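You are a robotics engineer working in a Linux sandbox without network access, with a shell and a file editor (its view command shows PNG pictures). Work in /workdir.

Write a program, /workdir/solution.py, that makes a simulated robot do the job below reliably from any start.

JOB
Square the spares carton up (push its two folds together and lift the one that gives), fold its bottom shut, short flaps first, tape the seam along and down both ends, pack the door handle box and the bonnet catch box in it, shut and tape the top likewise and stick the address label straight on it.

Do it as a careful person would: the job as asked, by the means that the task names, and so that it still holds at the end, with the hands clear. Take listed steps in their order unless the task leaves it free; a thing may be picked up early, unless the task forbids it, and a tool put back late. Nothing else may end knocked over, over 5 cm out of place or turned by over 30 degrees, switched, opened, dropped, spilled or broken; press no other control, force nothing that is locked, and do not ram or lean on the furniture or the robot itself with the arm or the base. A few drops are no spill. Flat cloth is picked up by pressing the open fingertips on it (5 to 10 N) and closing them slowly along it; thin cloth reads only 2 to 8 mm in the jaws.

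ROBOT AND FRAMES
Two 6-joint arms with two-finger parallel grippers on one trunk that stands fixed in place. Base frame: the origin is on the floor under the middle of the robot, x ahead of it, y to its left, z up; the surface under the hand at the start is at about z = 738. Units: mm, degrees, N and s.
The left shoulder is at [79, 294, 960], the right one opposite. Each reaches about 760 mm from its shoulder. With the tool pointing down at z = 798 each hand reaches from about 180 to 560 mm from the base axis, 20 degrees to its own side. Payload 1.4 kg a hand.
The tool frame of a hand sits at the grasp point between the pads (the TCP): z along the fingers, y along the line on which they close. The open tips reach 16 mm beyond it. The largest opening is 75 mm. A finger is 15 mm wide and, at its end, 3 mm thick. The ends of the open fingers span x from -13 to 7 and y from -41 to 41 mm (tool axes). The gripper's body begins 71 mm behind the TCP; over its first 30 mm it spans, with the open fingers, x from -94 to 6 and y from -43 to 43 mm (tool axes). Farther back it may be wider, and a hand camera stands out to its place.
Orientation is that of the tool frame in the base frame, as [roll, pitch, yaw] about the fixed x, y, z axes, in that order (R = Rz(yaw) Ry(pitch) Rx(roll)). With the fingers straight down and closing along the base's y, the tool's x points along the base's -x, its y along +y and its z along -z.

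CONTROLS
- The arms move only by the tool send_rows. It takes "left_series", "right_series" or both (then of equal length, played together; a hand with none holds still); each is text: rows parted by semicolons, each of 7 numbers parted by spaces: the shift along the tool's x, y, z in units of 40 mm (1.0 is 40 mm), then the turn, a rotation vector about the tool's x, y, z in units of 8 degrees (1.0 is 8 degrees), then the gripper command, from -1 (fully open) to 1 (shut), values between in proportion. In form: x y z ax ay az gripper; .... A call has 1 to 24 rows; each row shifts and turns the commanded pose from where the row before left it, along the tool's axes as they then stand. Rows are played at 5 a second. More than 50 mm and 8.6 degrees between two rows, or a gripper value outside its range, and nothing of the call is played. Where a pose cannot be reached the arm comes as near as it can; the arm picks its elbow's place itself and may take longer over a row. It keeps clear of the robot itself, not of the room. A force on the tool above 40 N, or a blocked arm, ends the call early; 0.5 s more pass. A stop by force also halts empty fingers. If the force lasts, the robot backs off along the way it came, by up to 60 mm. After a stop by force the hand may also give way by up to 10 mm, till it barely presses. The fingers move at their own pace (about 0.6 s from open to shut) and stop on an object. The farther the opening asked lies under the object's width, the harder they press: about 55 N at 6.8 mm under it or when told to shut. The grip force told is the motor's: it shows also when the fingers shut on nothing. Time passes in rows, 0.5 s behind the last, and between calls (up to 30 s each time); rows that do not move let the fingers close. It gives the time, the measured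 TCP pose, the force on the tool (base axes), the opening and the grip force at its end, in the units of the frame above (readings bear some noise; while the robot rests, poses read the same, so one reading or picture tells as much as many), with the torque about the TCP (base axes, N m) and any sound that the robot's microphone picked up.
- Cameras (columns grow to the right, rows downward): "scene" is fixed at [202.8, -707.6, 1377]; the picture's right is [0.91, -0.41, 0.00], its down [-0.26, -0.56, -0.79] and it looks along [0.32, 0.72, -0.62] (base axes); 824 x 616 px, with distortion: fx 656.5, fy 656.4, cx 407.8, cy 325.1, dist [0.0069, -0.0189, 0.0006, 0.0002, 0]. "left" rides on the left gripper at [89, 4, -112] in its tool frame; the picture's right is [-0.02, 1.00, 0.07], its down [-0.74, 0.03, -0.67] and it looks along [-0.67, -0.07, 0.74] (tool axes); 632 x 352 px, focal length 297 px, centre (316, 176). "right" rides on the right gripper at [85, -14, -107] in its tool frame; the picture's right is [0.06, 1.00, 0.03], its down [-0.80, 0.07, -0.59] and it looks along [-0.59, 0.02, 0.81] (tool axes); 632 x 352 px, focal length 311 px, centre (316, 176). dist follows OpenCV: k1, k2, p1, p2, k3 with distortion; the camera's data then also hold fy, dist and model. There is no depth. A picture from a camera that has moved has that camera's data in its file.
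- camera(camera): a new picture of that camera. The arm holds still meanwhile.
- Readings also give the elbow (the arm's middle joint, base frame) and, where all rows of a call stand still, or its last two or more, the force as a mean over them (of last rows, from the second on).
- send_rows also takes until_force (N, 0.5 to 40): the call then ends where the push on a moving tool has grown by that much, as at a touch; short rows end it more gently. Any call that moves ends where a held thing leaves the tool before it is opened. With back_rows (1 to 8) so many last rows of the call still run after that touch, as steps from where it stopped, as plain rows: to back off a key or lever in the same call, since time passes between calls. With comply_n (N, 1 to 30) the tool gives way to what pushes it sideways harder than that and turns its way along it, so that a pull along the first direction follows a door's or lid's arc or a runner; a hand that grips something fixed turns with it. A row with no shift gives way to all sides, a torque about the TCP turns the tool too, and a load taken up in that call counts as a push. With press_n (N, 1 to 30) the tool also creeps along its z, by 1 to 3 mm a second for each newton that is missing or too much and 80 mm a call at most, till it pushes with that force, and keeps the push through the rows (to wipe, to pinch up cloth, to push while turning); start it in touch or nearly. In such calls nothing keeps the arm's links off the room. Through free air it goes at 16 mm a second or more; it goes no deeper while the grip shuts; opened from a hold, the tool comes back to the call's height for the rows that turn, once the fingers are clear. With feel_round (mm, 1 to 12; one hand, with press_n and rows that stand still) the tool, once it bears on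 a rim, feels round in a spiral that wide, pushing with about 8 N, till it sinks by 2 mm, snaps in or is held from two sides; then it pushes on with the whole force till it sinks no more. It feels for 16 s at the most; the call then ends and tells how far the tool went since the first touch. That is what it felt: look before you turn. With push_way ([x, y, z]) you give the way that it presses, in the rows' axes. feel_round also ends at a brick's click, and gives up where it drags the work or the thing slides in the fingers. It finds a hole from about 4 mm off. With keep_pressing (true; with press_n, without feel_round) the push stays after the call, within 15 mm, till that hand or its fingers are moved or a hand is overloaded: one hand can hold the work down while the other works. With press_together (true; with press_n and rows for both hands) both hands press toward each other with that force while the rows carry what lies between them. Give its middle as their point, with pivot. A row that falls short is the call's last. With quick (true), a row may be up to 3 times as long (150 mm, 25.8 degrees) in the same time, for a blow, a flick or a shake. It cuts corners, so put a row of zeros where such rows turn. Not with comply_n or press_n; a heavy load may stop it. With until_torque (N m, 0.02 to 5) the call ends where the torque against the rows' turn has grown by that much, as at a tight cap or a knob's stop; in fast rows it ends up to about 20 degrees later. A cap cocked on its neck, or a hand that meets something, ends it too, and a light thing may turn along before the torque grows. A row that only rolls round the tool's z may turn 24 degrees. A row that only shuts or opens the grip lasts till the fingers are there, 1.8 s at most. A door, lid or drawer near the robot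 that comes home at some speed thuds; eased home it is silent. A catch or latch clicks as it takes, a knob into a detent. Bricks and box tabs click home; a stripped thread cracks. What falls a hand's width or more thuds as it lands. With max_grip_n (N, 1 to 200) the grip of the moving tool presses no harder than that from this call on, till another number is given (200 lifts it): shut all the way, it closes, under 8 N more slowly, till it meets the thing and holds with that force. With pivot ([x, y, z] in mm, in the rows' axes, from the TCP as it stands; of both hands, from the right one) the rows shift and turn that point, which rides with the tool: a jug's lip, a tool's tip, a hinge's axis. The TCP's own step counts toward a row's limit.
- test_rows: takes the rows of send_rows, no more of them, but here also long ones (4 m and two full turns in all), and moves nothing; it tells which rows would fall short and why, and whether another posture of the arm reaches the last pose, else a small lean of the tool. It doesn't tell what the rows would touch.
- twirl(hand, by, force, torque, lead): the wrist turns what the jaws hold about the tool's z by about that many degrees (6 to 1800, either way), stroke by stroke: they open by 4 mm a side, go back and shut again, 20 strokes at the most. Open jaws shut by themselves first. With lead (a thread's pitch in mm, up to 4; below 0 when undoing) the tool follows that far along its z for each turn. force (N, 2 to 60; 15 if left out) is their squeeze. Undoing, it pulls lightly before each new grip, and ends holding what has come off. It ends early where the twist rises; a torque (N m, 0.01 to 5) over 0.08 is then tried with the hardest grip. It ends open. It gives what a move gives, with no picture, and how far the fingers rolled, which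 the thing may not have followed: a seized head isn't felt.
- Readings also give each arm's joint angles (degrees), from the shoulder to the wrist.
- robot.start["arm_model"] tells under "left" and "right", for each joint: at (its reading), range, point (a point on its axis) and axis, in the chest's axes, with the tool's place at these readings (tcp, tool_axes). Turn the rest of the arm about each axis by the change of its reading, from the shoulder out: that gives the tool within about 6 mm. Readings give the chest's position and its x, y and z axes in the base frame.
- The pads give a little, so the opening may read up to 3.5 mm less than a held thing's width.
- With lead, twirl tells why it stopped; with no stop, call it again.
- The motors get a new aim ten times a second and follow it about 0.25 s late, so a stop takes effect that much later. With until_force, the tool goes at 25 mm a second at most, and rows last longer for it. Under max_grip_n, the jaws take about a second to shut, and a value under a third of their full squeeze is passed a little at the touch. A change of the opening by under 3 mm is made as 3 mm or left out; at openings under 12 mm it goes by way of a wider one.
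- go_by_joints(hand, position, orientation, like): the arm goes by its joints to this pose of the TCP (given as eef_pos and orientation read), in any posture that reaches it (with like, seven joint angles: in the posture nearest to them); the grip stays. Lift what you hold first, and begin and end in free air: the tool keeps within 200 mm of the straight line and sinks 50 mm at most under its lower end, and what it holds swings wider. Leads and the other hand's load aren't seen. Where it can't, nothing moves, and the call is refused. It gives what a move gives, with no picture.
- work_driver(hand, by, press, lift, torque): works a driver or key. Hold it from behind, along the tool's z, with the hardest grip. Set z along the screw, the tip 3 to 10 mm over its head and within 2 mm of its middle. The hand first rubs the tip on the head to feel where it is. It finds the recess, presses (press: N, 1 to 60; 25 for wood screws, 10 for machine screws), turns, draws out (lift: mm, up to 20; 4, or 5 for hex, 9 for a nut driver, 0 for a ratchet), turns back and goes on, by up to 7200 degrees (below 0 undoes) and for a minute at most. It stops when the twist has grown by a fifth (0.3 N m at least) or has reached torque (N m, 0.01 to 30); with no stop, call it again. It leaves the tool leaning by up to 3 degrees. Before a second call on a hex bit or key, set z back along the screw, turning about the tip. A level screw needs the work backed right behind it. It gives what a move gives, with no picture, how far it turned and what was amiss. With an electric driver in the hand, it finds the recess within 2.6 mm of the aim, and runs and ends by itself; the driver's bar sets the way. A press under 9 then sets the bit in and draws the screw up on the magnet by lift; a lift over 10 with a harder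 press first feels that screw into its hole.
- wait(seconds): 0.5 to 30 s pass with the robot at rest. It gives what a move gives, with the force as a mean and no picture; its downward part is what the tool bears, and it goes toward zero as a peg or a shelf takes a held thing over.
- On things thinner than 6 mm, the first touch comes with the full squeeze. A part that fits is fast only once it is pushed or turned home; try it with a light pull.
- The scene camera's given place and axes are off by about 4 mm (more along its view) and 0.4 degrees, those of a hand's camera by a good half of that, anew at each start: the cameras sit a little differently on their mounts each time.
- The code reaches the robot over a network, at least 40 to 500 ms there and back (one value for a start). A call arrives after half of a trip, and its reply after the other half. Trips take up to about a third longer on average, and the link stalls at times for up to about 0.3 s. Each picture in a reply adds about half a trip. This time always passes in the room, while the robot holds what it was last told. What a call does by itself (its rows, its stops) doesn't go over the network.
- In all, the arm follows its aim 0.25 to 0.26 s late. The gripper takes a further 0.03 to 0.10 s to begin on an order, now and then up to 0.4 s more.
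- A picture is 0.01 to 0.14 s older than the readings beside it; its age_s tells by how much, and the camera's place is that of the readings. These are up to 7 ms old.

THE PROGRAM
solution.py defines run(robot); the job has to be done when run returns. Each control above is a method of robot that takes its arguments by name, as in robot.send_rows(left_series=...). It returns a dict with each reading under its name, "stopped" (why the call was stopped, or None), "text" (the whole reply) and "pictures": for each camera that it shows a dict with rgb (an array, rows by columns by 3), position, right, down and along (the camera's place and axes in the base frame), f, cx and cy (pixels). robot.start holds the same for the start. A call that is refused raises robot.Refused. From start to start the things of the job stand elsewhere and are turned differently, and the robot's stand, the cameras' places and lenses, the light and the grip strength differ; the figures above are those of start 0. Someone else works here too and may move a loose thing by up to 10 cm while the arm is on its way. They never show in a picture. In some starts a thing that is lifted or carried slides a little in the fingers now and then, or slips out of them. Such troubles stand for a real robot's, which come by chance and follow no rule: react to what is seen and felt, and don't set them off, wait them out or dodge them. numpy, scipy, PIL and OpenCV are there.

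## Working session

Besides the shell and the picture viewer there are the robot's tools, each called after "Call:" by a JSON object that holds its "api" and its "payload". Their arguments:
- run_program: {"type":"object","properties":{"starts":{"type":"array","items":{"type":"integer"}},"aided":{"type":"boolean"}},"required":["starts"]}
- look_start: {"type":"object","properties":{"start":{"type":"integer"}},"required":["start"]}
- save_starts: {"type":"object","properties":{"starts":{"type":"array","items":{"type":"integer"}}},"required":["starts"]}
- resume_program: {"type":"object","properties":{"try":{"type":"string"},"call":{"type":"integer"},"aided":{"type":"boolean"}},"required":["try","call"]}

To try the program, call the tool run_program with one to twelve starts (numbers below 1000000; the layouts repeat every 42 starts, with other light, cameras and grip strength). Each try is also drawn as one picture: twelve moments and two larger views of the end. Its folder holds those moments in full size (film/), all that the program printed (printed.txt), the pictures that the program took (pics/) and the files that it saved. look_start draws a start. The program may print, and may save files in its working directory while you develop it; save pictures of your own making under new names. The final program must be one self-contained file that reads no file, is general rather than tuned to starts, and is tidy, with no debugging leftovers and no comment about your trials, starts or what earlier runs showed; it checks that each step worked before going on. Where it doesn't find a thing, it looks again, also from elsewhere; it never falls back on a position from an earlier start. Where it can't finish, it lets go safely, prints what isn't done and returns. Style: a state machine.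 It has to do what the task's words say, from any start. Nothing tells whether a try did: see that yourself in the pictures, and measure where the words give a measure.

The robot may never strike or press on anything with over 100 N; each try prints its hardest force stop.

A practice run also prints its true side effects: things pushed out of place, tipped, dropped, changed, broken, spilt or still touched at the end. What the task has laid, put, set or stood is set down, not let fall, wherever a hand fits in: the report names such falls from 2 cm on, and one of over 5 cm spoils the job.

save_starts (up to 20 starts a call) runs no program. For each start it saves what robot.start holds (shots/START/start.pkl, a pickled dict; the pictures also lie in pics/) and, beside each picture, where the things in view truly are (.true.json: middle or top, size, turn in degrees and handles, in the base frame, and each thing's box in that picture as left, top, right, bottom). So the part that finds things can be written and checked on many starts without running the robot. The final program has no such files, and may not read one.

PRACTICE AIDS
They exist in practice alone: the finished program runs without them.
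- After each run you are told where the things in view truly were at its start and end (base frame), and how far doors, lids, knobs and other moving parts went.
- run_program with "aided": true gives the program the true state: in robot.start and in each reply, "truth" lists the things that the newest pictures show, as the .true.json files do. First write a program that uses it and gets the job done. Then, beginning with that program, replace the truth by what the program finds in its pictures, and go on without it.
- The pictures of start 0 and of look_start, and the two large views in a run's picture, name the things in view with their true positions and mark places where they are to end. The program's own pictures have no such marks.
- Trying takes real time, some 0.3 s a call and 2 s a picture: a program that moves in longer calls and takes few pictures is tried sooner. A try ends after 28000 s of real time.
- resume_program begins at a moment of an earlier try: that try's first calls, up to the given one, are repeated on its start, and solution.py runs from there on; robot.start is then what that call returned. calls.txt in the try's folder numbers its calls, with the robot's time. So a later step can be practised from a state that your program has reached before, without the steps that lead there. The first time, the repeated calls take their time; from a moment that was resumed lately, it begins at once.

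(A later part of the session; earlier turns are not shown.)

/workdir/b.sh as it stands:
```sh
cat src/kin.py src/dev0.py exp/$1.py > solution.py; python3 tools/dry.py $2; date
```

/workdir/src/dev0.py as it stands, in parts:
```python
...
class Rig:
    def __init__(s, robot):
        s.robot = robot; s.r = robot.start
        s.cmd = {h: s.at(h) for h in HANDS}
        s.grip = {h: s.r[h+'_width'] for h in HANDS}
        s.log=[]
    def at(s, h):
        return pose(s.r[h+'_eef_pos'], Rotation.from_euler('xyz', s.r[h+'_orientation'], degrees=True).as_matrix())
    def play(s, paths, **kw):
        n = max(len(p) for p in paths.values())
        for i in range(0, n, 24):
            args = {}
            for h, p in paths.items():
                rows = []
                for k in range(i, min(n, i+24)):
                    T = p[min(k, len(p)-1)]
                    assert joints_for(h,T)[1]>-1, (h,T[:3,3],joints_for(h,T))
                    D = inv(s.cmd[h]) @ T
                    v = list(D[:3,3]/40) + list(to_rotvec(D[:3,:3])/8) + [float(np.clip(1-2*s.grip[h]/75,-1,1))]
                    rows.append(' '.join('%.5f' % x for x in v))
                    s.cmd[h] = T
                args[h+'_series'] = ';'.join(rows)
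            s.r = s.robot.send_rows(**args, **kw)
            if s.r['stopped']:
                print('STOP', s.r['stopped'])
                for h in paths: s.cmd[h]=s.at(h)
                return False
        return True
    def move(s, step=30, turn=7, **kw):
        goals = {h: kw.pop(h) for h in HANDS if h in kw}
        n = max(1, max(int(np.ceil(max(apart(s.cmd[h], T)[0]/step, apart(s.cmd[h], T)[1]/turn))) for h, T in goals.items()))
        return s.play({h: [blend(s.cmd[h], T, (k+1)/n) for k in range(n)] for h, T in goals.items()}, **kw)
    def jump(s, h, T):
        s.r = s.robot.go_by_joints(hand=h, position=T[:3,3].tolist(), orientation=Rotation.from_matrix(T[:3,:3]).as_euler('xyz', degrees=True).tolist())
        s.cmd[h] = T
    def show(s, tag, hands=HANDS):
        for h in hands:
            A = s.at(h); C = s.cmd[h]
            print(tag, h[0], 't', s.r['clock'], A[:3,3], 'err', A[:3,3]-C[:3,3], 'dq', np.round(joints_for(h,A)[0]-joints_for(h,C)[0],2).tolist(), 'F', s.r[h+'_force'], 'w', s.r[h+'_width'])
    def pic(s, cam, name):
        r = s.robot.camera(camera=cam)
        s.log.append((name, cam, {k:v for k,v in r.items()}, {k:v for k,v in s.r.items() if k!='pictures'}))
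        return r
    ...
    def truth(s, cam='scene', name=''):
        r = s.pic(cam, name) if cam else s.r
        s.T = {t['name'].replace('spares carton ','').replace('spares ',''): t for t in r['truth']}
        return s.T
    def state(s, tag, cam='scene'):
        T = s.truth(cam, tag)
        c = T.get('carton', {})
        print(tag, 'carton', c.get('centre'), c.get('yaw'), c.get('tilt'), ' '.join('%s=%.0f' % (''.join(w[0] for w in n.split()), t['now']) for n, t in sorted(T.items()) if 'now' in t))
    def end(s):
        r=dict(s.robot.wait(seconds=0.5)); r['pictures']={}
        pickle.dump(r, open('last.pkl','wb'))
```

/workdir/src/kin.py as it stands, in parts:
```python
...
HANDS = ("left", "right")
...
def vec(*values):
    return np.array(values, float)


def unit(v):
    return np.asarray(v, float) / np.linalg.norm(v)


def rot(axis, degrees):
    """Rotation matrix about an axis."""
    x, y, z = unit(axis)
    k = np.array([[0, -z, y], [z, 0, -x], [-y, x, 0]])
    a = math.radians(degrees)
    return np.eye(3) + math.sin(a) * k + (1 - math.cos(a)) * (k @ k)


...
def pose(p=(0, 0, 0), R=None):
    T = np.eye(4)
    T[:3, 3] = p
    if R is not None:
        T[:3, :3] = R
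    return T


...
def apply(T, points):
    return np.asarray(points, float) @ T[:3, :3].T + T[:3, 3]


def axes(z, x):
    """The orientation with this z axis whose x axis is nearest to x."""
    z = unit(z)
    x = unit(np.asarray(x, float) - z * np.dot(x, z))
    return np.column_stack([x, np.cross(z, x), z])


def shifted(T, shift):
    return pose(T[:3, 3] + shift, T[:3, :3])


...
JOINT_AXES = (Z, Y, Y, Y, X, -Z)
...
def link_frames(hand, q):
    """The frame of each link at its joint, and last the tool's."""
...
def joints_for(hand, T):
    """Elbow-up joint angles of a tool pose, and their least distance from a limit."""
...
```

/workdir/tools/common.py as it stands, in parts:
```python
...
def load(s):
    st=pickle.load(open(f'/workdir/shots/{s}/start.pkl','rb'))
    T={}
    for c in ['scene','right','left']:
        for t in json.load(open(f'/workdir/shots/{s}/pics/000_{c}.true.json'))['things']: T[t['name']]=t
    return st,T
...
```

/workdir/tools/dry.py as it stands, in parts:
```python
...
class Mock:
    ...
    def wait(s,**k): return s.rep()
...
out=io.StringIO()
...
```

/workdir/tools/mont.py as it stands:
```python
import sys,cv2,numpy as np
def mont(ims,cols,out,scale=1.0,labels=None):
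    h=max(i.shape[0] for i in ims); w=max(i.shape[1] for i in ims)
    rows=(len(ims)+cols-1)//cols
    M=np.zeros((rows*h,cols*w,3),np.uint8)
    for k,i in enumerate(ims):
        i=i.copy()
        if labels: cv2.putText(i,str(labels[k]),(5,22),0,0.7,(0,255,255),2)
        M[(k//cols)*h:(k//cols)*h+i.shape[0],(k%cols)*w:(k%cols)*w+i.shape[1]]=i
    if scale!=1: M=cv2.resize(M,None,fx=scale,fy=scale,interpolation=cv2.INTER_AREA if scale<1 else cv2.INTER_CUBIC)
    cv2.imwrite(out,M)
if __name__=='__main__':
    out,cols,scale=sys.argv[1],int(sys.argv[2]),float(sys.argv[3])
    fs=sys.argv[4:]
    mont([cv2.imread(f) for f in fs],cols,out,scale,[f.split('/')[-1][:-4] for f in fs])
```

View /workdir/v/a.png

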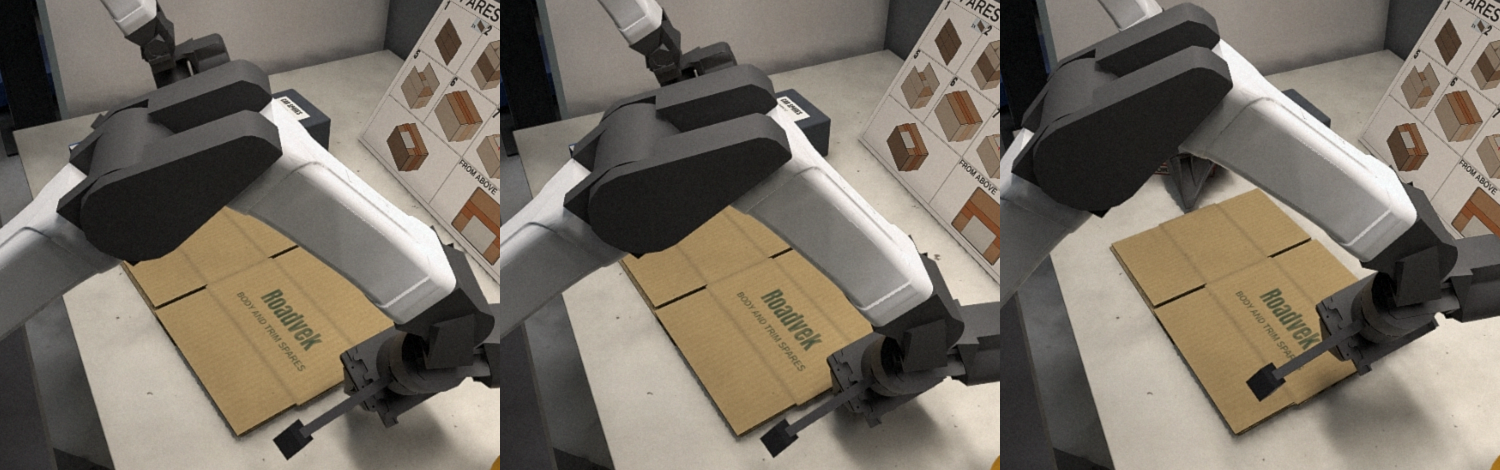

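```bash
cd /workdir && cat >> src/dev0.py <<'E'
_LOG=open('out.txt','w')
import builtins
def print(*a): builtins.print(*a,file=_LOG,flush=True)
def tip(p,R): return pose(p-R@vec(0,0,16),R)
E
sed -i "s/print('STOP', s.r\['stopped'\])/print('STOP', s.r['stopped'][:90])/" src/dev0.py
python3 - <<'E'
s=open('/workdir/src/dev0.py').read()
a=s.index("            print(tag, h[0]"); b=s.index("    def pic")
s=s[:a]+"            print(tag, h[0], A[:3,3].round().astype(int), 'e', A[:3,3]-C[:3,3], 'F', np.round(s.r[h+'_force']).astype(int), 'w', s.r[h+'_width'])\n"+s[b:]
open('/workdir/src/dev0.py','w').write(s)
E
cat > exp/e3.py <<'E'

def run(robot):
    g = Rig(robot)
    T=g.truth(None); c=T['carton']; zt=c['foot_top_z'][0]
    F=pose(c['centre'][:2]+[zt],rot(Z,c['yaw'])); u=F[:3,0]; w=F[:3,1]
    RL=axes(-Z+u*0.8+w*0.3, -w)
    RR=axes(-Z-u*0.8+w*0.2, -w)
    g.grip={'left':0,'right':0}
    L=apply(F,vec(-120,0,0)); R=apply(F,vec(270,0,0))
    g.move(left=tip(L+Z*120,RL),right=tip(R+Z*120,RR))
    g.move(left=tip(L+Z*20,RL),right=tip(R+Z*20,RR)); g.state('b')
    g.move(left=tip(L-Z*25,RL),until_force=6,step=4); g.show('c',['left'])
    g.move(right=tip(R-Z*25,RR),until_force=6,step=4); g.show('d')
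    zl=g.at('left')[2,3]-tip(L,RL)[2,3]; zr=g.at('right')[2,3]-tip(R,RR)[2,3]
    print(zl,zr)
    L+=Z*zl; R+=Z*zr
    g.move(left=tip(L,RL),right=tip(R,RR))
    for d in (15,22,28,34):
        g.move(left=tip(L+u*d,RL),right=tip(R-u*d,RR),step=4); g.show('push%d'%d); g.state('',None)
    g.pic('left','');g.pic('right','');g.state('pushed')
    for a in (10,20,30,45,60,75,90,105,120):
        p=apply(F,vec(105-15*max(0,1-a/60)+146*np.cos(np.radians(a)),0,zr+146*np.sin(np.radians(a))-min(a,60)/2))
        g.move(right=tip(p,RR),step=5); g.show('arc%d'%a,['right']); g.state('','scene' if a%30==0 else None)
    g.move(right=shifted(g.cmd['right'],u*180),step=8); g.state('rel')
    robot.wait(seconds=5); g.state('rel',None)
    g.end()
E
sh b.sh e3 13
```

```text
dry ok 30 calls
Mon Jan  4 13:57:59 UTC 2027
```

Call:
{"api": "run_program", "payload": {"starts": [13], "aided": true}}

```text
start 13: the program ran to its end; ended at 45 s after 30 calls; force stops 0; side effects: the hand isn't clear of parcel; picture: runs/009_start13/film.png
truly, at the start (base frame, mm): spares carton middle [394.0, -155.0, 740.0], turned -100.0 degrees; door handle box middle [347.0, 103.0, 755.0], turned -130.0 degrees; spares carton inside top [350.0, -148.0, 817.0], turned -100.0 degrees; bonnet catch box middle [358.0, 258.0, 756.0], turned 29.0 degrees; address label middle [545.0, 205.0, 814.0], turned -101.0 degrees; spares carton left bottom flap middle [316.0, -111.0, 747.0], turned to 0.0 degrees (shut 90.0, open 0.0); spares carton front bottom flap middle [307.0, -140.0, 740.0], turned to 0.0 degrees (shut 90.0, open 0.0); label feeder middle [571.0, 199.0, 776.0], turned -101.0 degrees; spares carton left wall middle [399.0, -126.0, 747.0], turned to 2.0 degrees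 (shut 90.0, open 0.0); spares carton back bottom flap middle [281.0, -288.0, 749.0], turned to 0.0 degrees (shut 90.0, open 0.0); spares carton right bottom flap middle [280.0, -318.0, 743.0], turned to -0.0 degrees (shut 90.0, open 0.0); spares carton back wall middle [368.0, -303.0, 749.0], turned to 178.0 degrees (shut 90.0, open 0.0); spares carton left top flap middle [483.0, -140.0, 747.0], turned to 0.0 degrees (shut 90.0, open 0.0); spares carton front top flap middle [482.0, -171.0, 740.0], turned to 0.0 degrees (shut 90.0, open 0.0); spares carton right wall middle [363.0, -333.0, 743.0], turned to 2.0 degrees (shut 90.0, open 0.0); spares carton back top flap middle [456.0, -318.0, 749.0], turned to 0.0 degrees (shut 90.0, open 0.0)
truly, at the end (base frame, mm): spares carton middle [424.0, -155.0, 740.0], turned -86.0 degrees; spares carton inside top [379.0, -158.0, 817.0], turned -86.0 degrees; spares carton left wall middle [422.0, -125.0, 747.0], turned to 2.0 degrees (shut 90.0, open 0.0); spares carton left top flap middle [507.0, -119.0, 747.0], turned to -0.2 degrees (shut 90.0, open 0.0); spares carton left bottom flap middle [337.0, -131.0, 747.0], turned to -0.9 degrees (shut 90.0, open 0.0); spares carton front top flap middle [513.0, -149.0, 741.0], turned to 0.5 degrees (shut 90.0, open 0.0); spares carton front bottom flap middle [335.0, -161.0, 741.0], turned to 1.0 degrees (shut 90.0, open 0.0); blue tape gun middle [487.0, -555.0, 767.0], turned -15.0 degrees; spares carton right wall middle [436.0, -335.0, 743.0], turned to 2.0 degrees (shut 90.0, open 0.0); spares carton back top flap middle [523.0, -299.0, 750.0], turned to -0.7 degrees (shut 90.0, open 0.0); spares carton back wall middle [434.0, -305.0, 749.0], turned to 178.0 degrees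 (shut 90.0, open 0.0); label feeder middle [571.0, 199.0, 776.0], turned -101.0 degrees; leaflet middle [675.0, -136.0, 871.0], turned -93.0 degrees; spares carton right bottom flap middle [352.0, -341.0, 743.0], turned to 0.4 degrees (shut 90.0, open 0.0); spares carton back bottom flap middle [346.0, -311.0, 749.0], turned to -0.1 degrees (shut 90.0, open 0.0)
truly, parts that move: spares carton left bottom flap turns from 90 (shut) to 0 (open) degrees: 0 at the start, -1.2 to 0 on the way, -0.9 at the end; spares carton front bottom flap turns from 90 (shut) to 0 (open) degrees: 0 at the start, 0 to 1.4 on the way, 1 at the end; spares carton left wall turns from 90 (shut) to 0 (open) degrees: 2 at the start, 2 to 2.1 on the way, 2 at the end; spares carton back bottom flap turns from 90 (shut) to 0 (open) degrees: 0 at the start, -0.1 to 0.2 on the way, -0.1 at the end; spares carton right bottom flap turns from 90 (shut) to 0 (open) degrees: -0 at the start, -0 to 0.4 on the way, 0.4 at the end; spares carton back wall turns from 90 (shut) to 0 (open) degrees: 178 at the start, 177.9 to 178 on the way, 178 at the end; spares carton left top flap turns from 90 (shut) to 0 (open) degrees: 0 at the start, -0.2 to 0 on the way, -0.2 at the end; spares carton front top flap turns from 90 (shut) to 0 (open) degrees: 0 at the start, 0 to 0.5 on the way, 0.5 at the end
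```

```bash
cd /workdir && head -32 runs/009_start13/out.txt | cut -c1-110; python3 - <<'E'
exec(open('tools/common.py').read())
fs=sorted(glob.glob('runs/009_start13/pics/*.png'))
mont([cv2.imread(f)[-400:,:632] for f in fs[4:7]],3,'v/a.png')
E
```

```text
b carton [394.0, -155.0, 740.0] -100.0 0 bbf=0 btf=0 bw=178 fbf=0 ftf=0 lbf=0 ltf=0 lw=2 rbf=-0 rw=2
STOP stopped in row 8 (left hand): the force on the tool changed by as much as was asked; the c
c l [413 -26 759] e [0. 0. 0.] F [0 0 0] w 0.0
STOP stopped in row 8 (right hand): the force on the tool changed by as much as was asked; the 
d l [413 -26 759] e [-0.1  0.3 -0.1] F [1 0 0] w 0.0
d r [ 343 -431  759] e [0. 0. 0.] F [ 0  0 -1] w 0.0
8.835425259684712 8.655732003032654
push15 l [411 -40 760] e [0.5 1.1 1.4] F [ 0 -1  1] w 0.0
push15 r [ 346 -421  758] e [ 0.9 -5.3 -1.1] F [-1 -2  1] w 0.0
 carton [394.0, -155.0, 740.0] -100.0 0 bbf=0 btf=0 bw=178 fbf=0 ftf=0 lbf=0 ltf=0 lw=2 rbf=-0 rw=2
push22 l [410 -46 760] e [0.4 2.1 0.9] F [-1  0  0] w 0.0
push22 r [ 348 -416  758] e [ 0.8 -7.5 -1.1] F [-1 -2  1] w 0.0
 carton [394.0, -154.0, 740.0] -100.0 0 bbf=0 btf=0 bw=178 fbf=0 ftf=0 lbf=0 ltf=0 lw=2 rbf=-0 rw=2
push28 l [410 -47 760] e [2.3 6.9 0.6] F [-1  4  2] w 0.0
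push28 r [ 348 -415  758] e [ -0.2 -12.6  -1.1] F [-1 -5  4] w 0.0
 carton [396.0, -154.0, 740.0] -100.0 0 bbf=0 btf=0 bw=178 fbf=0 ftf=0 lbf=0 ltf=0 lw=2 rbf=-0 rw=2
push34 l [410 -48 760] e [ 3.4 11.9  0.8] F [-2  6  4] w 0.0
push34 r [ 348 -414  758] e [ -1.  -17.8  -1.2] F [-2 -7  6] w 0.0
 carton [396.0, -154.0, 740.0] -100.0 0 bbf=0 btf=0 bw=178 fbf=0 ftf=0 lbf=0 ltf=0 lw=2 rbf=-0 rw=2
pushed carton [396.0, -154.0, 740.0] -100.0 0 bbf=0 btf=0 bw=178 fbf=0 ftf=0 lbf=0 ltf=0 lw=2 rbf=-0 rw=2
arc10 r [ 352 -414  770] e [  2.7 -17.5  -8.9] F [ 0 -4 -1] w 0.0
 carton [397.0, -154.0, 744.0] -99.0 2 bbf=0 btf=0 bw=178 fbf=0 ftf=0 lbf=0 ltf=0 lw=2 rbf=-0 rw=2
arc20 r [ 353 -413  789] e [  3.7 -19.6  -9.7] F [ 0 -6  0] w 0.0
 carton [397.0, -154.0, 749.0] -99.0 5 bbf=0 btf=0 bw=178 fbf=0 ftf=0 lbf=0 ltf=0 lw=2 rbf=-0 rw=2
arc30 r [ 356 -410  807] e [  4.9 -25.3  -9.7] F [ 0 -6  0] w 0.0
 carton [398.0, -154.0, 755.0] -99.0 8 bbf=0 btf=0 bw=178 fbf=0 ftf=0 lbf=0 ltf=0 lw=2 rbf=-0 rw=2
arc45 r [ 364 -404  829] e [  9.8 -38.2 -10.4] F [-2 -9  1] w 0.0
 carton [401.0, -152.0, 761.0] -98.0 12 bbf=0 btf=0 bw=178 fbf=0 ftf=0 lbf=0 ltf=0 lw=2 rbf=-0 rw=2
arc60 r [ 377 -397  844] e [ 17.9 -57.5 -11.1] F [ -2 -14   3] w 0.0
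 carton [405.0, -149.0, 766.0] -95.0 14 bbf=0 btf=0 bw=178 fbf=0 lbf=0 ltf=0 lw=2 rbf=-0 rw=2
arc75 r [ 398 -380  862] e [ 32.4 -75.3  -7.6] F [ -1 -16   4] w 0.0
 carton [414.0, -137.0, 771.0] -92.0 17 bbf=0 btf=0 bw=178 fbf=0 lbf=0 ltf=0 lw=2 rbf=-0 rw=2
```

View /workdir/v/a.png

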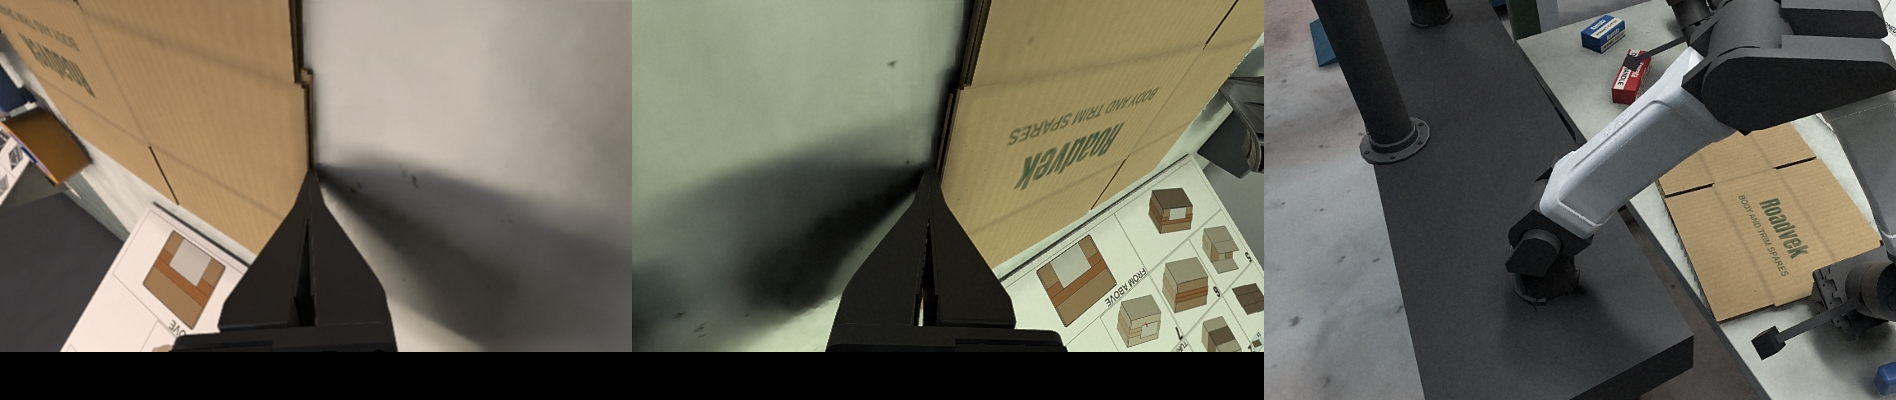

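```bash
cd /workdir && cat >> src/kin.py <<'E'


STIFFNESS = vec(80, 80, 80, 10, 10, 10)     # N m per radian


def jacobian(hand, q, point):
    """Motion of a point of the tool (m per radian) and its turn, for each joint."""
    frames = link_frames(hand, q)
    turn = np.array([F[:3, :3] @ a for F, a in zip(frames, JOINT_AXES)])
    arm = np.array([point - F[:3, 3] for F in frames[:6]]) / 1000
    return np.hstack([np.cross(turn, arm), turn])


def pushing(hand, T, force, point=None):
    """The pose to command so that the soft arm rests at T while it exerts this force."""
    q = joints_for(hand, T)[0]
    torque = jacobian(hand, q, T[:3, 3] if point is None else point)[:, :3] @ force
    return link_frames(hand, q + np.degrees(torque / STIFFNESS))[-1]
E
python3 - <<'E'
s=open('/workdir/src/dev0.py').read()
s=s.replace("""            if s.r['stopped']:
""","""            s.calls.append((dict(s.cmd), {k:v for k,v in s.r.items() if k!='pictures'}, kw))
            if s.r['stopped']:
""").replace("        s.log=[]\n","        s.log=[]; s.calls=[]\n").replace("        pickle.dump(r, open('last.pkl','wb'))","        pickle.dump(r, open('last.pkl','wb')); pickle.dump(s.calls, open('calls.pkl','wb'))")
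s=s.replace("""' '.join('%s=%.0f' % (''.join(w[0] for w in n.split()), t['now']) for n, t in sorted(T.items()) if 'now' in t))""","""' '.join('%s=%.1f' % (''.join(w[0] for w in n.split()), t['now']) for n, t in sorted(T.items()) if abs(t.get('now',0))>1 and n not in ('back wall','right wall')))""")
open('/workdir/src/dev0.py','w').write(s)
E
cat > exp/e4.py <<'E'

def run(robot):
    g = Rig(robot)
    g.grip={'left':0,'right':0}
    for tl,tr in ((0.12,0.12),(0.35,-0.1),(0.0,0.0)):
        T=g.truth('scene'); c=T['carton']; zt=738
        F=pose(c['centre'][:2]+[zt],rot(Z,c['yaw'])); u=F[:3,0]; w=F[:3,1]
        RL=axes(-Z+u*tl+w*0.4, -w)
        RR=axes(-Z-u*tr+w*0.3, -w)
        L=apply(F,vec(-122,0,0)); R=apply(F,vec(272,0,0))
        g.move(left=tip(L+Z*60,RL),right=tip(R+Z*60,RR))
        g.move(left=tip(L+Z*20,RL),right=tip(R+Z*20,RR))
        g.move(left=tip(L-Z*25,RL),until_force=6,step=4)
        g.move(right=tip(R-Z*25,RR),until_force=6,step=4)
        zl=g.at('left')[2,3]-tip(L,RL)[2,3]; zr=g.at('right')[2,3]-tip(R,RR)[2,3]
        print('TILT',tl,tr,zl,zr)
        L+=Z*zl+u*15; R+=Z*zr-u*15
        for f,lift in ((0,0),(5,0),(10,0),(10,15),(15,15),(20,15),(25,15),(30,15)):
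            g.move(left=pushing('left',tip(L,RL),u*f,L),right=pushing('right',tip(R+Z*lift,RR),-u*f,R+Z*lift),step=4); g.show('push%d'%f); g.state('',None)
            if g.T['left wall']['now']>5: break
        g.pic('left','');g.pic('right','');g.state('pushed')
        if g.T['left wall']['now']>5: break
        g.move(left=tip(L-u*20+Z*10,RL),right=tip(R+u*20+Z*10,RR),step=8)
    g.end()
E
sh b.sh e4 13
```

```text
dry ok 55 calls
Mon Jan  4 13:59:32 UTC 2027
```

Call:
{"api": "run_program", "payload": {"starts": [13], "aided": true}}

```text
start 13: the program ran to its end; ended at 55 s after 34 calls; force stops 0; side effects: parcel left is still touched; parcel back is still touched; picture: runs/010_start13/film.png
truly, at the start (base frame, mm): spares carton middle [394.0, -155.0, 740.0], turned -100.0 degrees; door handle box middle [347.0, 103.0, 755.0], turned -130.0 degrees; spares carton inside top [350.0, -148.0, 817.0], turned -100.0 degrees; bonnet catch box middle [358.0, 258.0, 756.0], turned 29.0 degrees; address label middle [545.0, 205.0, 814.0], turned -101.0 degrees; spares carton left bottom flap middle [316.0, -111.0, 747.0], turned to 0.0 degrees (shut 90.0, open 0.0); spares carton front bottom flap middle [307.0, -140.0, 740.0], turned to 0.0 degrees (shut 90.0, open 0.0); label feeder middle [571.0, 199.0, 776.0], turned -101.0 degrees; spares carton left wall middle [399.0, -126.0, 747.0], turned to 2.0 degrees (shut 90.0, open 0.0); spares carton back bottom flap middle [281.0, -288.0, 749.0], turned to 0.0 degrees (shut 90.0, open 0.0); spares carton right bottom flap middle [280.0, -318.0, 743.0], turned to -0.0 degrees (shut 90.0, open 0.0); spares carton back wall middle [368.0, -303.0, 749.0], turned to 178.0 degrees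 (shut 90.0, open 0.0); spares carton left top flap middle [483.0, -140.0, 747.0], turned to 0.0 degrees (shut 90.0, open 0.0); spares carton front top flap middle [482.0, -171.0, 740.0], turned to 0.0 degrees (shut 90.0, open 0.0); spares carton right wall middle [363.0, -333.0, 743.0], turned to 2.0 degrees (shut 90.0, open 0.0); spares carton back top flap middle [456.0, -318.0, 749.0], turned to 0.0 degrees (shut 90.0, open 0.0)
truly, at the end (base frame, mm): spares carton middle [391.0, -151.0, 740.0], turned -100.0 degrees; door handle box middle [347.0, 103.0, 755.0], turned -130.0 degrees; spares carton inside top [347.0, -143.0, 817.0], turned -100.0 degrees; spares carton right wall middle [359.0, -328.0, 749.0], turned to 6.9 degrees (shut 90.0, open 0.0); spares carton left wall middle [397.0, -121.0, 753.0], turned to 6.9 degrees (shut 90.0, open 0.0); spares carton back wall middle [364.0, -298.0, 762.0], turned to 173.1 degrees (shut 90.0, open 0.0); spares carton right bottom flap middle [275.0, -313.0, 749.0], turned to -0.0 degrees (shut 90.0, open 0.0); spares carton left bottom flap middle [313.0, -106.0, 753.0], turned to 0.0 degrees (shut 90.0, open 0.0); spares carton left top flap middle [480.0, -137.0, 753.0], turned to 0.0 degrees (shut 90.0, open 0.0); spares carton right top flap middle [442.0, -344.0, 749.0], turned to -0.1 degrees (shut 90.0, open 0.0); spares carton back bottom flap middle [277.0, -282.0, 762.0], turned to 0.0 degrees (shut 90.0, open 0.0); spares carton front bottom flap middle [304.0, -135.0, 740.0], turned to 0.1 degrees (shut 90.0, open 0.0); spares carton front top flap middle [479.0, -168.0, 740.0], turned to 0.1 degrees (shut 90.0, open 0.0); spares carton back top flap middle [452.0, -314.0, 762.0], turned to 0.1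 degrees (shut 90.0, open 0.0); blue tape gun middle [487.0, -555.0, 767.0], turned -15.0 degrees; leaflet middle [674.0, -136.0, 871.0], turned -93.0 degrees
truly, parts that move: spares carton left bottom flap turns from 90 (shut) to 0 (open) degrees: 0 at the start, 0 to 0 on the way, 0 at the end; spares carton front bottom flap turns from 90 (shut) to 0 (open) degrees: 0 at the start, 0 to 0.1 on the way, 0.1 at the end; spares carton left wall turns from 90 (shut) to 0 (open) degrees: 2 at the start, 2 to 6.9 on the way, 6.9 at the end; spares carton back bottom flap turns from 90 (shut) to 0 (open) degrees: 0 at the start, 0 to 0.1 on the way, 0 at the end; spares carton right bottom flap turns from 90 (shut) to 0 (open) degrees: -0 at the start, -0 to -0 on the way, -0 at the end; spares carton back wall turns from 90 (shut) to 0 (open) degrees: 178 at the start, 173.1 to 178 on the way, 173.1 at the end; spares carton left top flap turns from 90 (shut) to 0 (open) degrees: 0 at the start, 0 to 0 on the way, 0 at the end; spares carton front top flap turns from 90 (shut) to 0 (open) degrees: 0 at the start, 0 to 0.2 on the way, 0.1 at the end
```

```bash
cd /workdir && grep -v STOP runs/010_start13/out.txt | cut -c1-110 | paste - - - | sed 's/ w 0.0//g' | tr -s ' '
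```

```text
TILT 0.12 0.12 8.13573058948873 2.9750181465618653	push0 l [408 -46 762] e [0.4 0.5 0.9] F [-1 1 -1]	push0 r [ 346 -417 756] e [ 0.9 -7.5 -0.3] F [ 2 -1 1]
 carton [394.0, -155.0, 740.0] -100.0 0 lw=2.0	push5 l [406 -57 765] e [ 0.9 25. -9.4] F [1 4 2]	push5 r [ 344 -406 756] e [ 3.1 -21.7 -0.2] F [-1 -4 1]
 carton [394.0, -153.0, 740.0] -100.0 0 lw=2.0	push10 l [406 -58 766] e [ 6.6 57.1 -24.5] F [2 9 1]	push10 r [ 343 -404 756] e [ 6.1 -43.4 -2.4] F [-2 -9 1]
 carton [395.0, -153.0, 740.0] -100.0 0 lw=2.0	push10 l [406 -58 766] e [ 6.6 57.2 -24.7] F [1 9 1]	push10 r [ 341 -403 768] e [ 4.3 -42.4 -5.2] F [-2 -8 -1]
 carton [394.0, -153.0, 744.0] -101.0 2 lw=2.0	push15 l [406 -60 766] e [ 14.1 88. -43.3] F [ 3 13 1]	push15 r [ 341 -401 770] e [ 8.7 -63.6 -7.6] F [ -3 -13 1]
 carton [394.0, -152.0, 744.0] -101.0 2 lw=2.1	push20 l [407 -61 767] e [ 24.5 116.6 -63.2] F [ 3 18 0]	push20 r [ 340 -399 770] e [ 14.2 -84.3 -12.9] F [ -3 -18 1]
 carton [395.0, -151.0, 744.0] -101.0 2 lw=2.1	push25 l [407 -62 768] e [ 37.5 142.8 -86.2] F [ 4 25 -1]	push25 r [ 340 -397 770] e [ 19.7 -103.5 -20.5] F [ -4 -24 2]
 carton [395.0, -151.0, 744.0] -101.0 2 lw=2.2	push30 l [404 -53 766] e [0. 0. 0.] F [-1 0 0]	push30 r [ 342 -409 768] e [0. 0. 0.] F [0 0 1]
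 carton [392.0, -155.0, 740.0] -100.0 0 lw=2.0	pushed carton [392.0, -158.0, 740.0] -100.0 0 lw=2.0	TILT 0.35 -0.1 9.57165485797293 1.5445985720705266
push0 l [407 -47 764] e [0.7 0.6 1.8] F [-1 1 1]	push0 r [ 342 -410 755] e [-1.2 -0.4 0.2] F [-1 -1 0]	 carton [392.0, -157.0, 740.0] -100.0 0 lw=2.0
push5 l [406 -54 766] e [ 3.8 24.3 -11.4] F [0 6 0]	push5 r [ 342 -405 754] e [ -1. -17.8 1.7] F [-2 -5 0]	 carton [392.0, -154.0, 741.0] -100.0 0 lw=2.0
push10 l [406 -55 767] e [ 9.9 51.6 -27.6] F [ 1 10 0]	push10 r [ 342 -404 754] e [ -0.6 -38.7 2.7] F [-1 -8 0]	 carton [392.0, -153.0, 741.0] -100.0 0 lw=2.0
push10 l [406 -55 766] e [ 9.6 51.9 -27.9] F [1 8 0]	push10 r [ 339 -402 766] e [ -4.2 -37.3 -0.4] F [-1 -8 0]	 carton [391.0, -153.0, 744.0] -100.0 2 lw=2.0
push15 l [405 -56 766] e [ 17.6 77.6 -47.2] F [ 2 14 0]	push15 r [ 340 -400 767] e [ -1.6 -57.6 0.1] F [ -3 -13 1]	 carton [391.0, -152.0, 744.0] -100.0 2 lw=2.1
push20 l [406 -58 768] e [ 28.8 101.1 -66.5] F [ 5 17 0]	push20 r [ 339 -398 768] e [ 0.6 -77.8 -2. ] F [ -4 -17 1]	 carton [391.0, -152.0, 744.0] -100.0 2 lw=2.1
push25 l [406 -59 768] e [ 41.7 121.9 -87.6] F [ 5 23 0]	push25 r [ 339 -397 768] e [ 3.6 -97.7 -5.9] F [ -4 -23 2]	 carton [391.0, -152.0, 744.0] -100.0 2 lw=2.2
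push30 l [406 -61 769] e [ 57.6 140.2 -109.1] F [ 3 25 0]	push30 r [ 338 -394 767] e [ 7.2 -116.2 -11.7] F [ -4 -25 1]	 carton [391.0, -151.0, 740.0] -100.0 0 lw=6.9
pushed carton [391.0, -151.0, 740.0] -100.0 0 lw=6.9		
```

```bash
cd /workdir && grep STOP runs/010_start13/out.txt | sed -n 3p; cat >> src/dev0.py <<'E'
def settle(g, n=2, **goals):
    for i in range(n):
        c={}
        for h,T in goals.items():
            q=joints_for(h,g.cmd[h])[0]+joints_for(h,T)[0]-joints_for(h,g.at(h))[0]
            c[h]=link_frames(h,q)[-1]
        g.move(**c)
E
cat > exp/e5.py <<'E'

def run(robot):
    g = Rig(robot)
    g.grip={'left':0,'right':0}
    for hl,hr in ((0,5),(0,7),(1,3.5)):
        T=g.truth('scene'); c=T['carton']; zt=738
        F=pose(c['centre'][:2]+[zt],rot(Z,c['yaw'])); u=F[:3,0]; w=F[:3,1]
        zl=-Z+u*0.8+w*0.3; zr=-Z-u*0.8+w*0.2
        RL=axes(zl, np.cross(zl,Z))
        RR=axes(zr, -np.cross(zr,Z))
        L=apply(F,vec(-122,0,0)); R=apply(F,vec(272,0,0))
        g.move(left=tip(L+Z*60,RL),right=tip(R+Z*60,RR))
        g.move(left=tip(L+Z*20,RL),right=tip(R+Z*20,RR))
        g.move(left=tip(L-Z*25,RL),until_force=6,step=4)
        g.move(right=tip(R-Z*25,RR),until_force=6,step=4)
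        zl=g.at('left')[2,3]-tip(L,RL)[2,3]; zr=g.at('right')[2,3]-tip(R,RR)[2,3]
        print('H',hl,hr,zl,zr)
        L+=Z*(zl+hl); R+=Z*(zr+hr)
        g.move(left=tip(L+u*8,RL),right=tip(R-u*8,RR)); settle(g,left=tip(L+u*8,RL),right=tip(R-u*8,RR)); print(g.at('right')[2,3]-tip(R,RR)[2,3])
        dz={h:g.cmd[h][2,3]-g.at(h)[2,3] for h in HANDS}
        L+=u*19+Z*dz['left']; R+=-u*19+Z*dz['right']
        for f,lift in ((0,0),(4,0),(8,0),(8,15),(12,15),(16,15),(20,15),(24,15)):
            g.move(left=pushing('left',tip(L,RL),u*f,L),right=pushing('right',tip(R+Z*lift,RR),-u*f,R+Z*lift),step=4); g.show('push%d'%f); g.state('',None)
            if g.T['left wall']['now']>4: break
        g.pic('left','');g.pic('right','');g.state('pushed')
        if g.T['left wall']['now']>4: break
        g.move(left=tip(L-u*20+Z*10,RL),right=tip(R+u*20+Z*10,RR),step=8)
    else:
        return g.end()
    for a,f in ((15,8),(25,4),(35,2),(45,1),(60,1),(75,1),(90,1),(105,1)):
        p=apply(F,vec(105+146*np.cos(np.radians(a)),0,zr+146*np.sin(np.radians(a))-a/4))
        g.move(left=pushing('left',tip(L,RL),u*f,L),right=pushing('right',tip(p,RR),-u*f,p),step=5); g.show('arc%d'%a); g.state('','scene' if a%45==0 else None)
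    g.move(right=shifted(g.cmd['right'],u*180),step=8); g.state('rel')
    robot.wait(seconds=5); g.state('rel',None)
    g.end()
E
cat > o.sh <<'E'
d=$(ls -d runs/* | tail -1); grep -v "changed by as much" $d/out.txt | sed 's/ w 0.0//g; s/\.0\b//g' | tr -s ' ' | cut -c1-${1:-200}
E
sh b.sh e5 13
```

```text
STOP stopped in row 10 (left hand): the arm was blocked (hand on something outside); the comman
dry ok 61 calls
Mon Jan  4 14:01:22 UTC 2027
```

Call:
{"api": "run_program", "payload": {"starts": [13], "aided": true}}

```text
start 13: the program ran to its end; ended at 46 s after 30 calls; force stops 0; side effects: parcel left is still touched; picture: runs/011_start13/film.png
truly, at the start (base frame, mm): spares carton middle [394.0, -155.0, 740.0], turned -100.0 degrees; door handle box middle [347.0, 103.0, 755.0], turned -130.0 degrees; spares carton inside top [350.0, -148.0, 817.0], turned -100.0 degrees; bonnet catch box middle [358.0, 258.0, 756.0], turned 29.0 degrees; address label middle [545.0, 205.0, 814.0], turned -101.0 degrees; spares carton left bottom flap middle [316.0, -111.0, 747.0], turned to 0.0 degrees (shut 90.0, open 0.0); spares carton front bottom flap middle [307.0, -140.0, 740.0], turned to 0.0 degrees (shut 90.0, open 0.0); label feeder middle [571.0, 199.0, 776.0], turned -101.0 degrees; spares carton left wall middle [399.0, -126.0, 747.0], turned to 2.0 degrees (shut 90.0, open 0.0); spares carton back bottom flap middle [281.0, -288.0, 749.0], turned to 0.0 degrees (shut 90.0, open 0.0); spares carton right bottom flap middle [280.0, -318.0, 743.0], turned to -0.0 degrees (shut 90.0, open 0.0); spares carton back wall middle [368.0, -303.0, 749.0], turned to 178.0 degrees (shut 90.0, open 0.0); spares carton left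 top flap middle [483.0, -140.0, 747.0], turned to 0.0 degrees (shut 90.0, open 0.0); spares carton front top flap middle [482.0, -171.0, 740.0], turned to 0.0 degrees (shut 90.0, open 0.0); spares carton right wall middle [363.0, -333.0, 743.0], turned to 2.0 degrees (shut 90.0, open 0.0); spares carton back top flap middle [456.0, -318.0, 749.0], turned to 0.0 degrees (shut 90.0, open 0.0)
truly, at the end (base frame, mm): spares carton middle [401.0, -155.0, 740.0], turned -100.0 degrees; bonnet catch box middle [358.0, 258.0, 756.0], turned 29.0 degrees; address label middle [545.0, 205.0, 814.0], turned -101.0 degrees; spares carton left wall middle [411.0, -97.0, 802.0], turned to 51.1 degrees (shut 90.0, open 0.0); spares carton left bottom flap middle [328.0, -82.0, 802.0], turned to 0.0 degrees (shut 90.0, open 0.0); spares carton left top flap middle [495.0, -111.0, 802.0], turned to 0.0 degrees (shut 90.0, open 0.0); spares carton right wall middle [375.0, -307.0, 799.0], turned to 51.1 degrees (shut 90.0, open 0.0); spares carton right bottom flap middle [291.0, -292.0, 799.0], turned to -0.0 degrees (shut 90.0, open 0.0); spares carton front bottom flap middle [314.0, -140.0, 740.0], turned to 0.0 degrees (shut 90.0, open 0.0); spares carton front top flap middle [489.0, -171.0, 740.0], turned to 0.0 degrees (shut 90.0, open 0.0); spares carton right top flap middle [458.0, -321.0, 799.0], turned to -0.0 degrees (shut 90.0, open 0.0); spares carton back wall middle [385.0, -248.0, 861.0], turned to 128.9 degrees (shut 90.0, open 0.0); spares carton back bottom flap middle [297.0, -233.0, 861.0], turned to 0.0 degrees (shut 90.0, open 0.0); spares carton back top flap middle [472.0, -263.0, 861.0], turned to 0.0 degrees (shut 90.0, open 0.0); blue tape gun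 middle [487.0, -555.0, 767.0], turned -15.0 degrees; leaflet middle [674.0, -136.0, 871.0], turned -93.0 degrees
truly, parts that move: spares carton left bottom flap turns from 90 (shut) to 0 (open) degrees: 0 at the start, 0 to 0 on the way, 0 at the end; spares carton front bottom flap turns from 90 (shut) to 0 (open) degrees: 0 at the start, 0 to 0 on the way, 0 at the end; spares carton left wall turns from 90 (shut) to 0 (open) degrees: 2 at the start, 2 to 117.7 on the way, 51.1 at the end; spares carton back bottom flap turns from 90 (shut) to 0 (open) degrees: 0 at the start, 0 to 0 on the way, 0 at the end; spares carton right bottom flap turns from 90 (shut) to 0 (open) degrees: -0 at the start, -0 to -0 on the way, -0 at the end; spares carton back wall turns from 90 (shut) to 0 (open) degrees: 178 at the start, 62.3 to 178 on the way, 128.9 at the end; spares carton left top flap turns from 90 (shut) to 0 (open) degrees: 0 at the start, 0 to 0 on the way, 0 at the end; spares carton front top flap turns from 90 (shut) to 0 (open) degrees: 0 at the start, 0 to 0 on the way, 0 at the end
```

```bash
cd /workdir && sh o.sh
```

```text
H 0 5 7.9354252596847346 8.555732003032631
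-0.5
push0 l [410 -43 759] e [0. 0.4 3. ] F [-1 1 0]
push0 r [ 345 -416 763] e [-1.2 -2.6 -4.4] F [ 0 -1 -1]
 carton [395, -152, 740] -100 0 lw=2
push4 l [411 -45 760] e [ 5.4 13.9 -7.1] F [0 5 2]
push4 r [ 345 -415 764] e [ 2. -18.7 -9.8] F [ 0 -5 0]
 carton [396, -153, 740] -101 0 lw=2
push8 l [411 -46 760] e [ 11.3 27.5 -17.2] F [2 8 2]
push8 r [ 345 -414 765] e [ 4.8 -34. -16.9] F [-2 -8 0]
 carton [396, -153, 740] -101 0 lw=2.1
push8 l [411 -46 760] e [ 11.2 27.6 -17.3] F [2 8 2]
push8 r [ 344 -413 777] e [ 3.9 -33. -19.7] F [-2 -8 -1]
 carton [396, -153, 744] -101 2 lw=2.3
push12 l [411 -48 761] e [ 17.8 40.4 -28. ] F [ 3 11 2]
push12 r [ 342 -411 781] e [ 4.5 -45.9 -23.5] F [ -2 -10 0]
 carton [395, -153, 740] -101 0 lw=8.2
pushed carton [395, -153, 740] -101 0 lw=8.2
arc15 l [411 -46 760] e [ 11.7 27.6 -17.5] F [1 8 1]
arc15 r [ 343 -410 786] e [ 1.1 -36.3 -20.8] F [-2 -9 -1]
 carton [396, -153, 741] -101 0 lw=9
arc25 l [412 -44 760] e [ 7.2 15. -7. ] F [0 6 2]
arc25 r [ 348 -408 806] e [ 1.6 -26.2 -15.2] F [ 0 -6 -1]
 carton [398, -152, 747] -101 4 lw=9
arc35 l [413 -42 760] e [ 5.3 9.2 -1.7] F [2 3 2]
arc35 r [ 352 -404 824] e [ 2.2 -25.9 -13. ] F [-1 -6 0]
 carton [399, -150, 752] -100 7 lw=9
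arc45 l [414 -39 759] e [5.5 8.3 0.3] F [-1 5 4]
arc45 r [ 357 -397 840] e [ 4.2 -31.5 -12.3] F [ 0 -8 1]
 carton [402, -147, 757] -99 9 lw=9
arc60 l [415 -37 758] e [ 6.5 9.9 -0.1] F [0 4 2]
arc60 r [ 365 -364 864] e [ 7. -28. -7.5] F [-1 -8 4]
 carton [404, -147, 740] -99 0 lw=44.3
arc75 l [416 -37 758] e [ 6.7 10. -0.2] F [0 4 3]
arc75 r [ 374 -316 897] e [ 9.3 -14.4 14.6] F [-2 -7 12]
 carton [404, -147, 741] -99 1 lw=68.7
arc90 l [416 -37 758] e [ 6.6 10. -0.2] F [0 5 3]
arc90 r [ 383 -258 908] e [11.8 6.1 23.6] F [ 0 -1 9]
 carton [403, -147, 742] -99 1 lw=93.5
arc105 l [416 -37 758] e [ 6.6 10. -0.1] F [0 4 2]
arc105 r [ 385 -218 895] e [ 7.4 9.3 19.3] F [0 0 8]
 carton [401, -162, 745] -99 3 lw=117.7
rel carton [401, -155, 740] -100 0 lw=51.1
rel carton [401, -155, 740] -100 0 lw=51.1
```

```bash
cd /workdir && tail -8 runs/011_start13/calls.txt; python3 - <<'E'
import pickle
c=pickle.load(open('runs/011_start13/calls.pkl','rb'))
r=c[-2][1]; r['pictures']={}; pickle.dump(r,open('/tmp/s.pkl','wb'))
E
cat >> src/dev0.py <<'E'
def resync(g, hands=HANDS):
    for h in hands: g.jump(h, g.at(h))
def cframe(g):
    """Carton frame from truth: origin at the front wall's inner face."""
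    T=g.T; c=T['carton']
    w=-unit(T['left wall']['axis'] if 'left wall' in T else T['back wall']['axis'])
    for n,sg in (('back bottom flap',1),('back top flap',-1),('front bottom flap',-1),('front top flap',1)):
        if n in T: u=sg*unit(T[n]['axis'])
    R=axes(np.cross(u,w),u)
    return pose(vec(*c['centre'])+R[:,2]*1.7,R)
E
cat > exp/e6.py <<'E'

def run(robot):
    g = Rig(robot)
    print(robot.start['text'][-300:])
    g.grip={'left':0,'right':0}
    g.state('start'); 
    g.r=robot.wait(seconds=30); g.state('held30',None); g.show('held')
    resync(g); g.show('sync'); g.state('sync',None)
    F=cframe(g); u=unit(F[:3,0]*vec(1,1,0)); w=np.cross(Z,u)
    P=g.cmd['right']
    for d in (30,60,90,120,150,180):
        g.move(right=shifted(P,u*d-Z*d*0.1),step=8); g.state('rel%d'%d,None); g.show('',['right'])
    g.r=robot.wait(seconds=30); g.state('free30',None)
    RR=P[:3,:3]
    for d in (150,120,90,60,30,0):
        g.move(right=shifted(P,u*d-Z*d*0.1),step=8); g.state('again%d'%d,None); g.show('',['right'])
    g.move(right=shifted(P,u*180),step=8); g.state('rel',None)
    # roll it over by the top wall
    F=cframe(g); F=pose(F[:3,3]*vec(1,1,0)+Z*741.5,axes(Z,F[:3,0])); u=F[:3,0]; w=F[:3,1]
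    a0=g.T['left wall']['now']
    g.move(left=shifted(g.cmd['left'],-u*30+Z*30)); g.move(left=shifted(g.cmd['left'],-u*150+Z*250))
    RD=axes(-Z+w*0.35,-w)
    def top(a,d=0): return apply(F,vec(150*np.cos(np.radians(a)),0,150*np.sin(np.radians(a))+3.4+d))
    g.move(right=shifted(g.cmd['right'],Z*60))
    g.move(right=tip(top(a0,25),RD))
    g.move(right=tip(top(a0,-10),RD),step=5); g.state('ontop'); g.show('',['right'])
    for a in (70,90,110,130,150,170):
        g.play({'right':[tip(top(b,-10),RD) for b in np.linspace(a0,a,10)]}); a0=a; g.state('roll%d'%a,None); g.show('',['right'])
    g.move(right=shifted(g.cmd['right'],Z*190),step=8); g.state('rel')
    g.r=robot.wait(seconds=20); g.state('free20',None)
    g.end()
E
sh b.sh e6 /tmp/s.pkl
```

```text
23 29.4 s send_rows
24 31.5 s send_rows
25 31.7 s camera
26 34.0 s send_rows
27 39.1 s send_rows
28 39.2 s camera
29 44.9 s wait
30 46.0 s wait
dry ok 34 calls
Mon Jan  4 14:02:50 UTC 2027
```

Call:
{"api": "resume_program", "payload": {"try": "011_start13", "call": 26, "aided": true}}

```text
start 13: the program ran to its end; ended at 171 s after 34 calls; force stops 0; side effects: none; picture: runs/012_start13/film.png
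truly, at the start (base frame, mm): spares carton middle [394.0, -155.0, 740.0], turned -100.0 degrees; door handle box middle [347.0, 103.0, 755.0], turned -130.0 degrees; spares carton inside top [350.0, -148.0, 817.0], turned -100.0 degrees; bonnet catch box middle [358.0, 258.0, 756.0], turned 29.0 degrees; address label middle [545.0, 205.0, 814.0], turned -101.0 degrees; spares carton left bottom flap middle [316.0, -111.0, 747.0], turned to 0.0 degrees (shut 90.0, open 0.0); spares carton front bottom flap middle [307.0, -140.0, 740.0], turned to 0.0 degrees (shut 90.0, open 0.0); label feeder middle [571.0, 199.0, 776.0], turned -101.0 degrees; spares carton left wall middle [399.0, -126.0, 747.0], turned to 2.0 degrees (shut 90.0, open 0.0); spares carton back bottom flap middle [281.0, -288.0, 749.0], turned to 0.0 degrees (shut 90.0, open 0.0); spares carton right bottom flap middle [280.0, -318.0, 743.0], turned to -0.0 degrees (shut 90.0, open 0.0); spares carton back wall middle [368.0, -303.0, 749.0], turned to 178.0 degrees (shut 90.0, open 0.0); spares carton left top flap middle [483.0, -140.0, 747.0], turned to 0.0 degrees (shut 90.0, open 0.0); spares carton front top flap middle [482.0, -171.0, 740.0], turned to 0.0 degrees (shut 90.0, open 0.0); spares carton right wall middle [363.0, -333.0, 743.0], turned to 2.0 degrees (shut 90.0, open 0.0); spares carton back top flap middle [456.0, -318.0, 749.0], turned to 0.0 degrees (shut 90.0, open 0.0)
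truly, at the end (base frame, mm): spares carton middle [424.0, -72.0, 740.0], turned -98.0 degrees; door handle box middle [347.0, 108.0, 755.0], turned -132.0 degrees; spares carton inside top [380.0, -66.0, 817.0], turned -98.0 degrees; bonnet catch box middle [358.0, 258.0, 756.0], turned 29.0 degrees; address label middle [545.0, 205.0, 814.0], turned -101.0 degrees; spares carton left wall middle [431.0, -24.0, 791.0], turned to 39.1 degrees (shut 90.0, open 0.0); spares carton left bottom flap middle [346.0, -13.0, 790.0], turned to 1.5 degrees (shut 90.0, open 0.0); spares carton left top flap middle [515.0, -36.0, 791.0], turned to 0.0 degrees (shut 90.0, open 0.0); spares carton back wall middle [408.0, -187.0, 839.0], turned to 140.9 degrees (shut 90.0, open 0.0); spares carton back bottom flap middle [320.0, -175.0, 839.0], turned to 0.0 degrees (shut 90.0, open 0.0); spares carton back top flap middle [496.0, -199.0, 839.0], turned to 0.0 degrees (shut 90.0, open 0.0); spares carton front bottom flap middle [336.0, -60.0, 740.0], turned to 0.0 degrees (shut 90.0, open 0.0); spares carton front top flap middle [512.0, -84.0, 740.0], turned to 0.0 degrees (shut 90.0, open 0.0); spares carton right wall middle [401.0, -235.0, 788.0], turned to 39.1 degrees (shut 90.0, open 0.0); label feeder middle [571.0, 199.0, 776.0], turned -101.0 degrees; spares carton right bottom flap middle [317.0, -223.0, 788.0], turned to -0.0 degrees (shut 90.0, open 0.0)
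truly, parts that move: spares carton left bottom flap turns from 90 (shut) to 0 (open) degrees: 0 at the start, 0 to 1.6 on the way, 1.5 at the end; spares carton front bottom flap turns from 90 (shut) to 0 (open) degrees: 0 at the start, 0 to 0 on the way, 0 at the end; spares carton left wall turns from 90 (shut) to 0 (open) degrees: 2 at the start, 2 to 117.8 on the way, 39.1 at the end; spares carton back bottom flap turns from 90 (shut) to 0 (open) degrees: 0 at the start, 0 to 0 on the way, 0 at the end; spares carton right bottom flap turns from 90 (shut) to 0 (open) degrees: -0 at the start, -0 to -0 on the way, -0 at the end; spares carton back wall turns from 90 (shut) to 0 (open) degrees: 178 at the start, 62.2 to 178 on the way, 140.9 at the end; spares carton left top flap turns from 90 (shut) to 0 (open) degrees: 0 at the start, 0 to 0 on the way, 0 at the end; spares carton front top flap turns from 90 (shut) to 0 (open) degrees: 0 at the start, 0 to 0 on the way, 0 at the end
```

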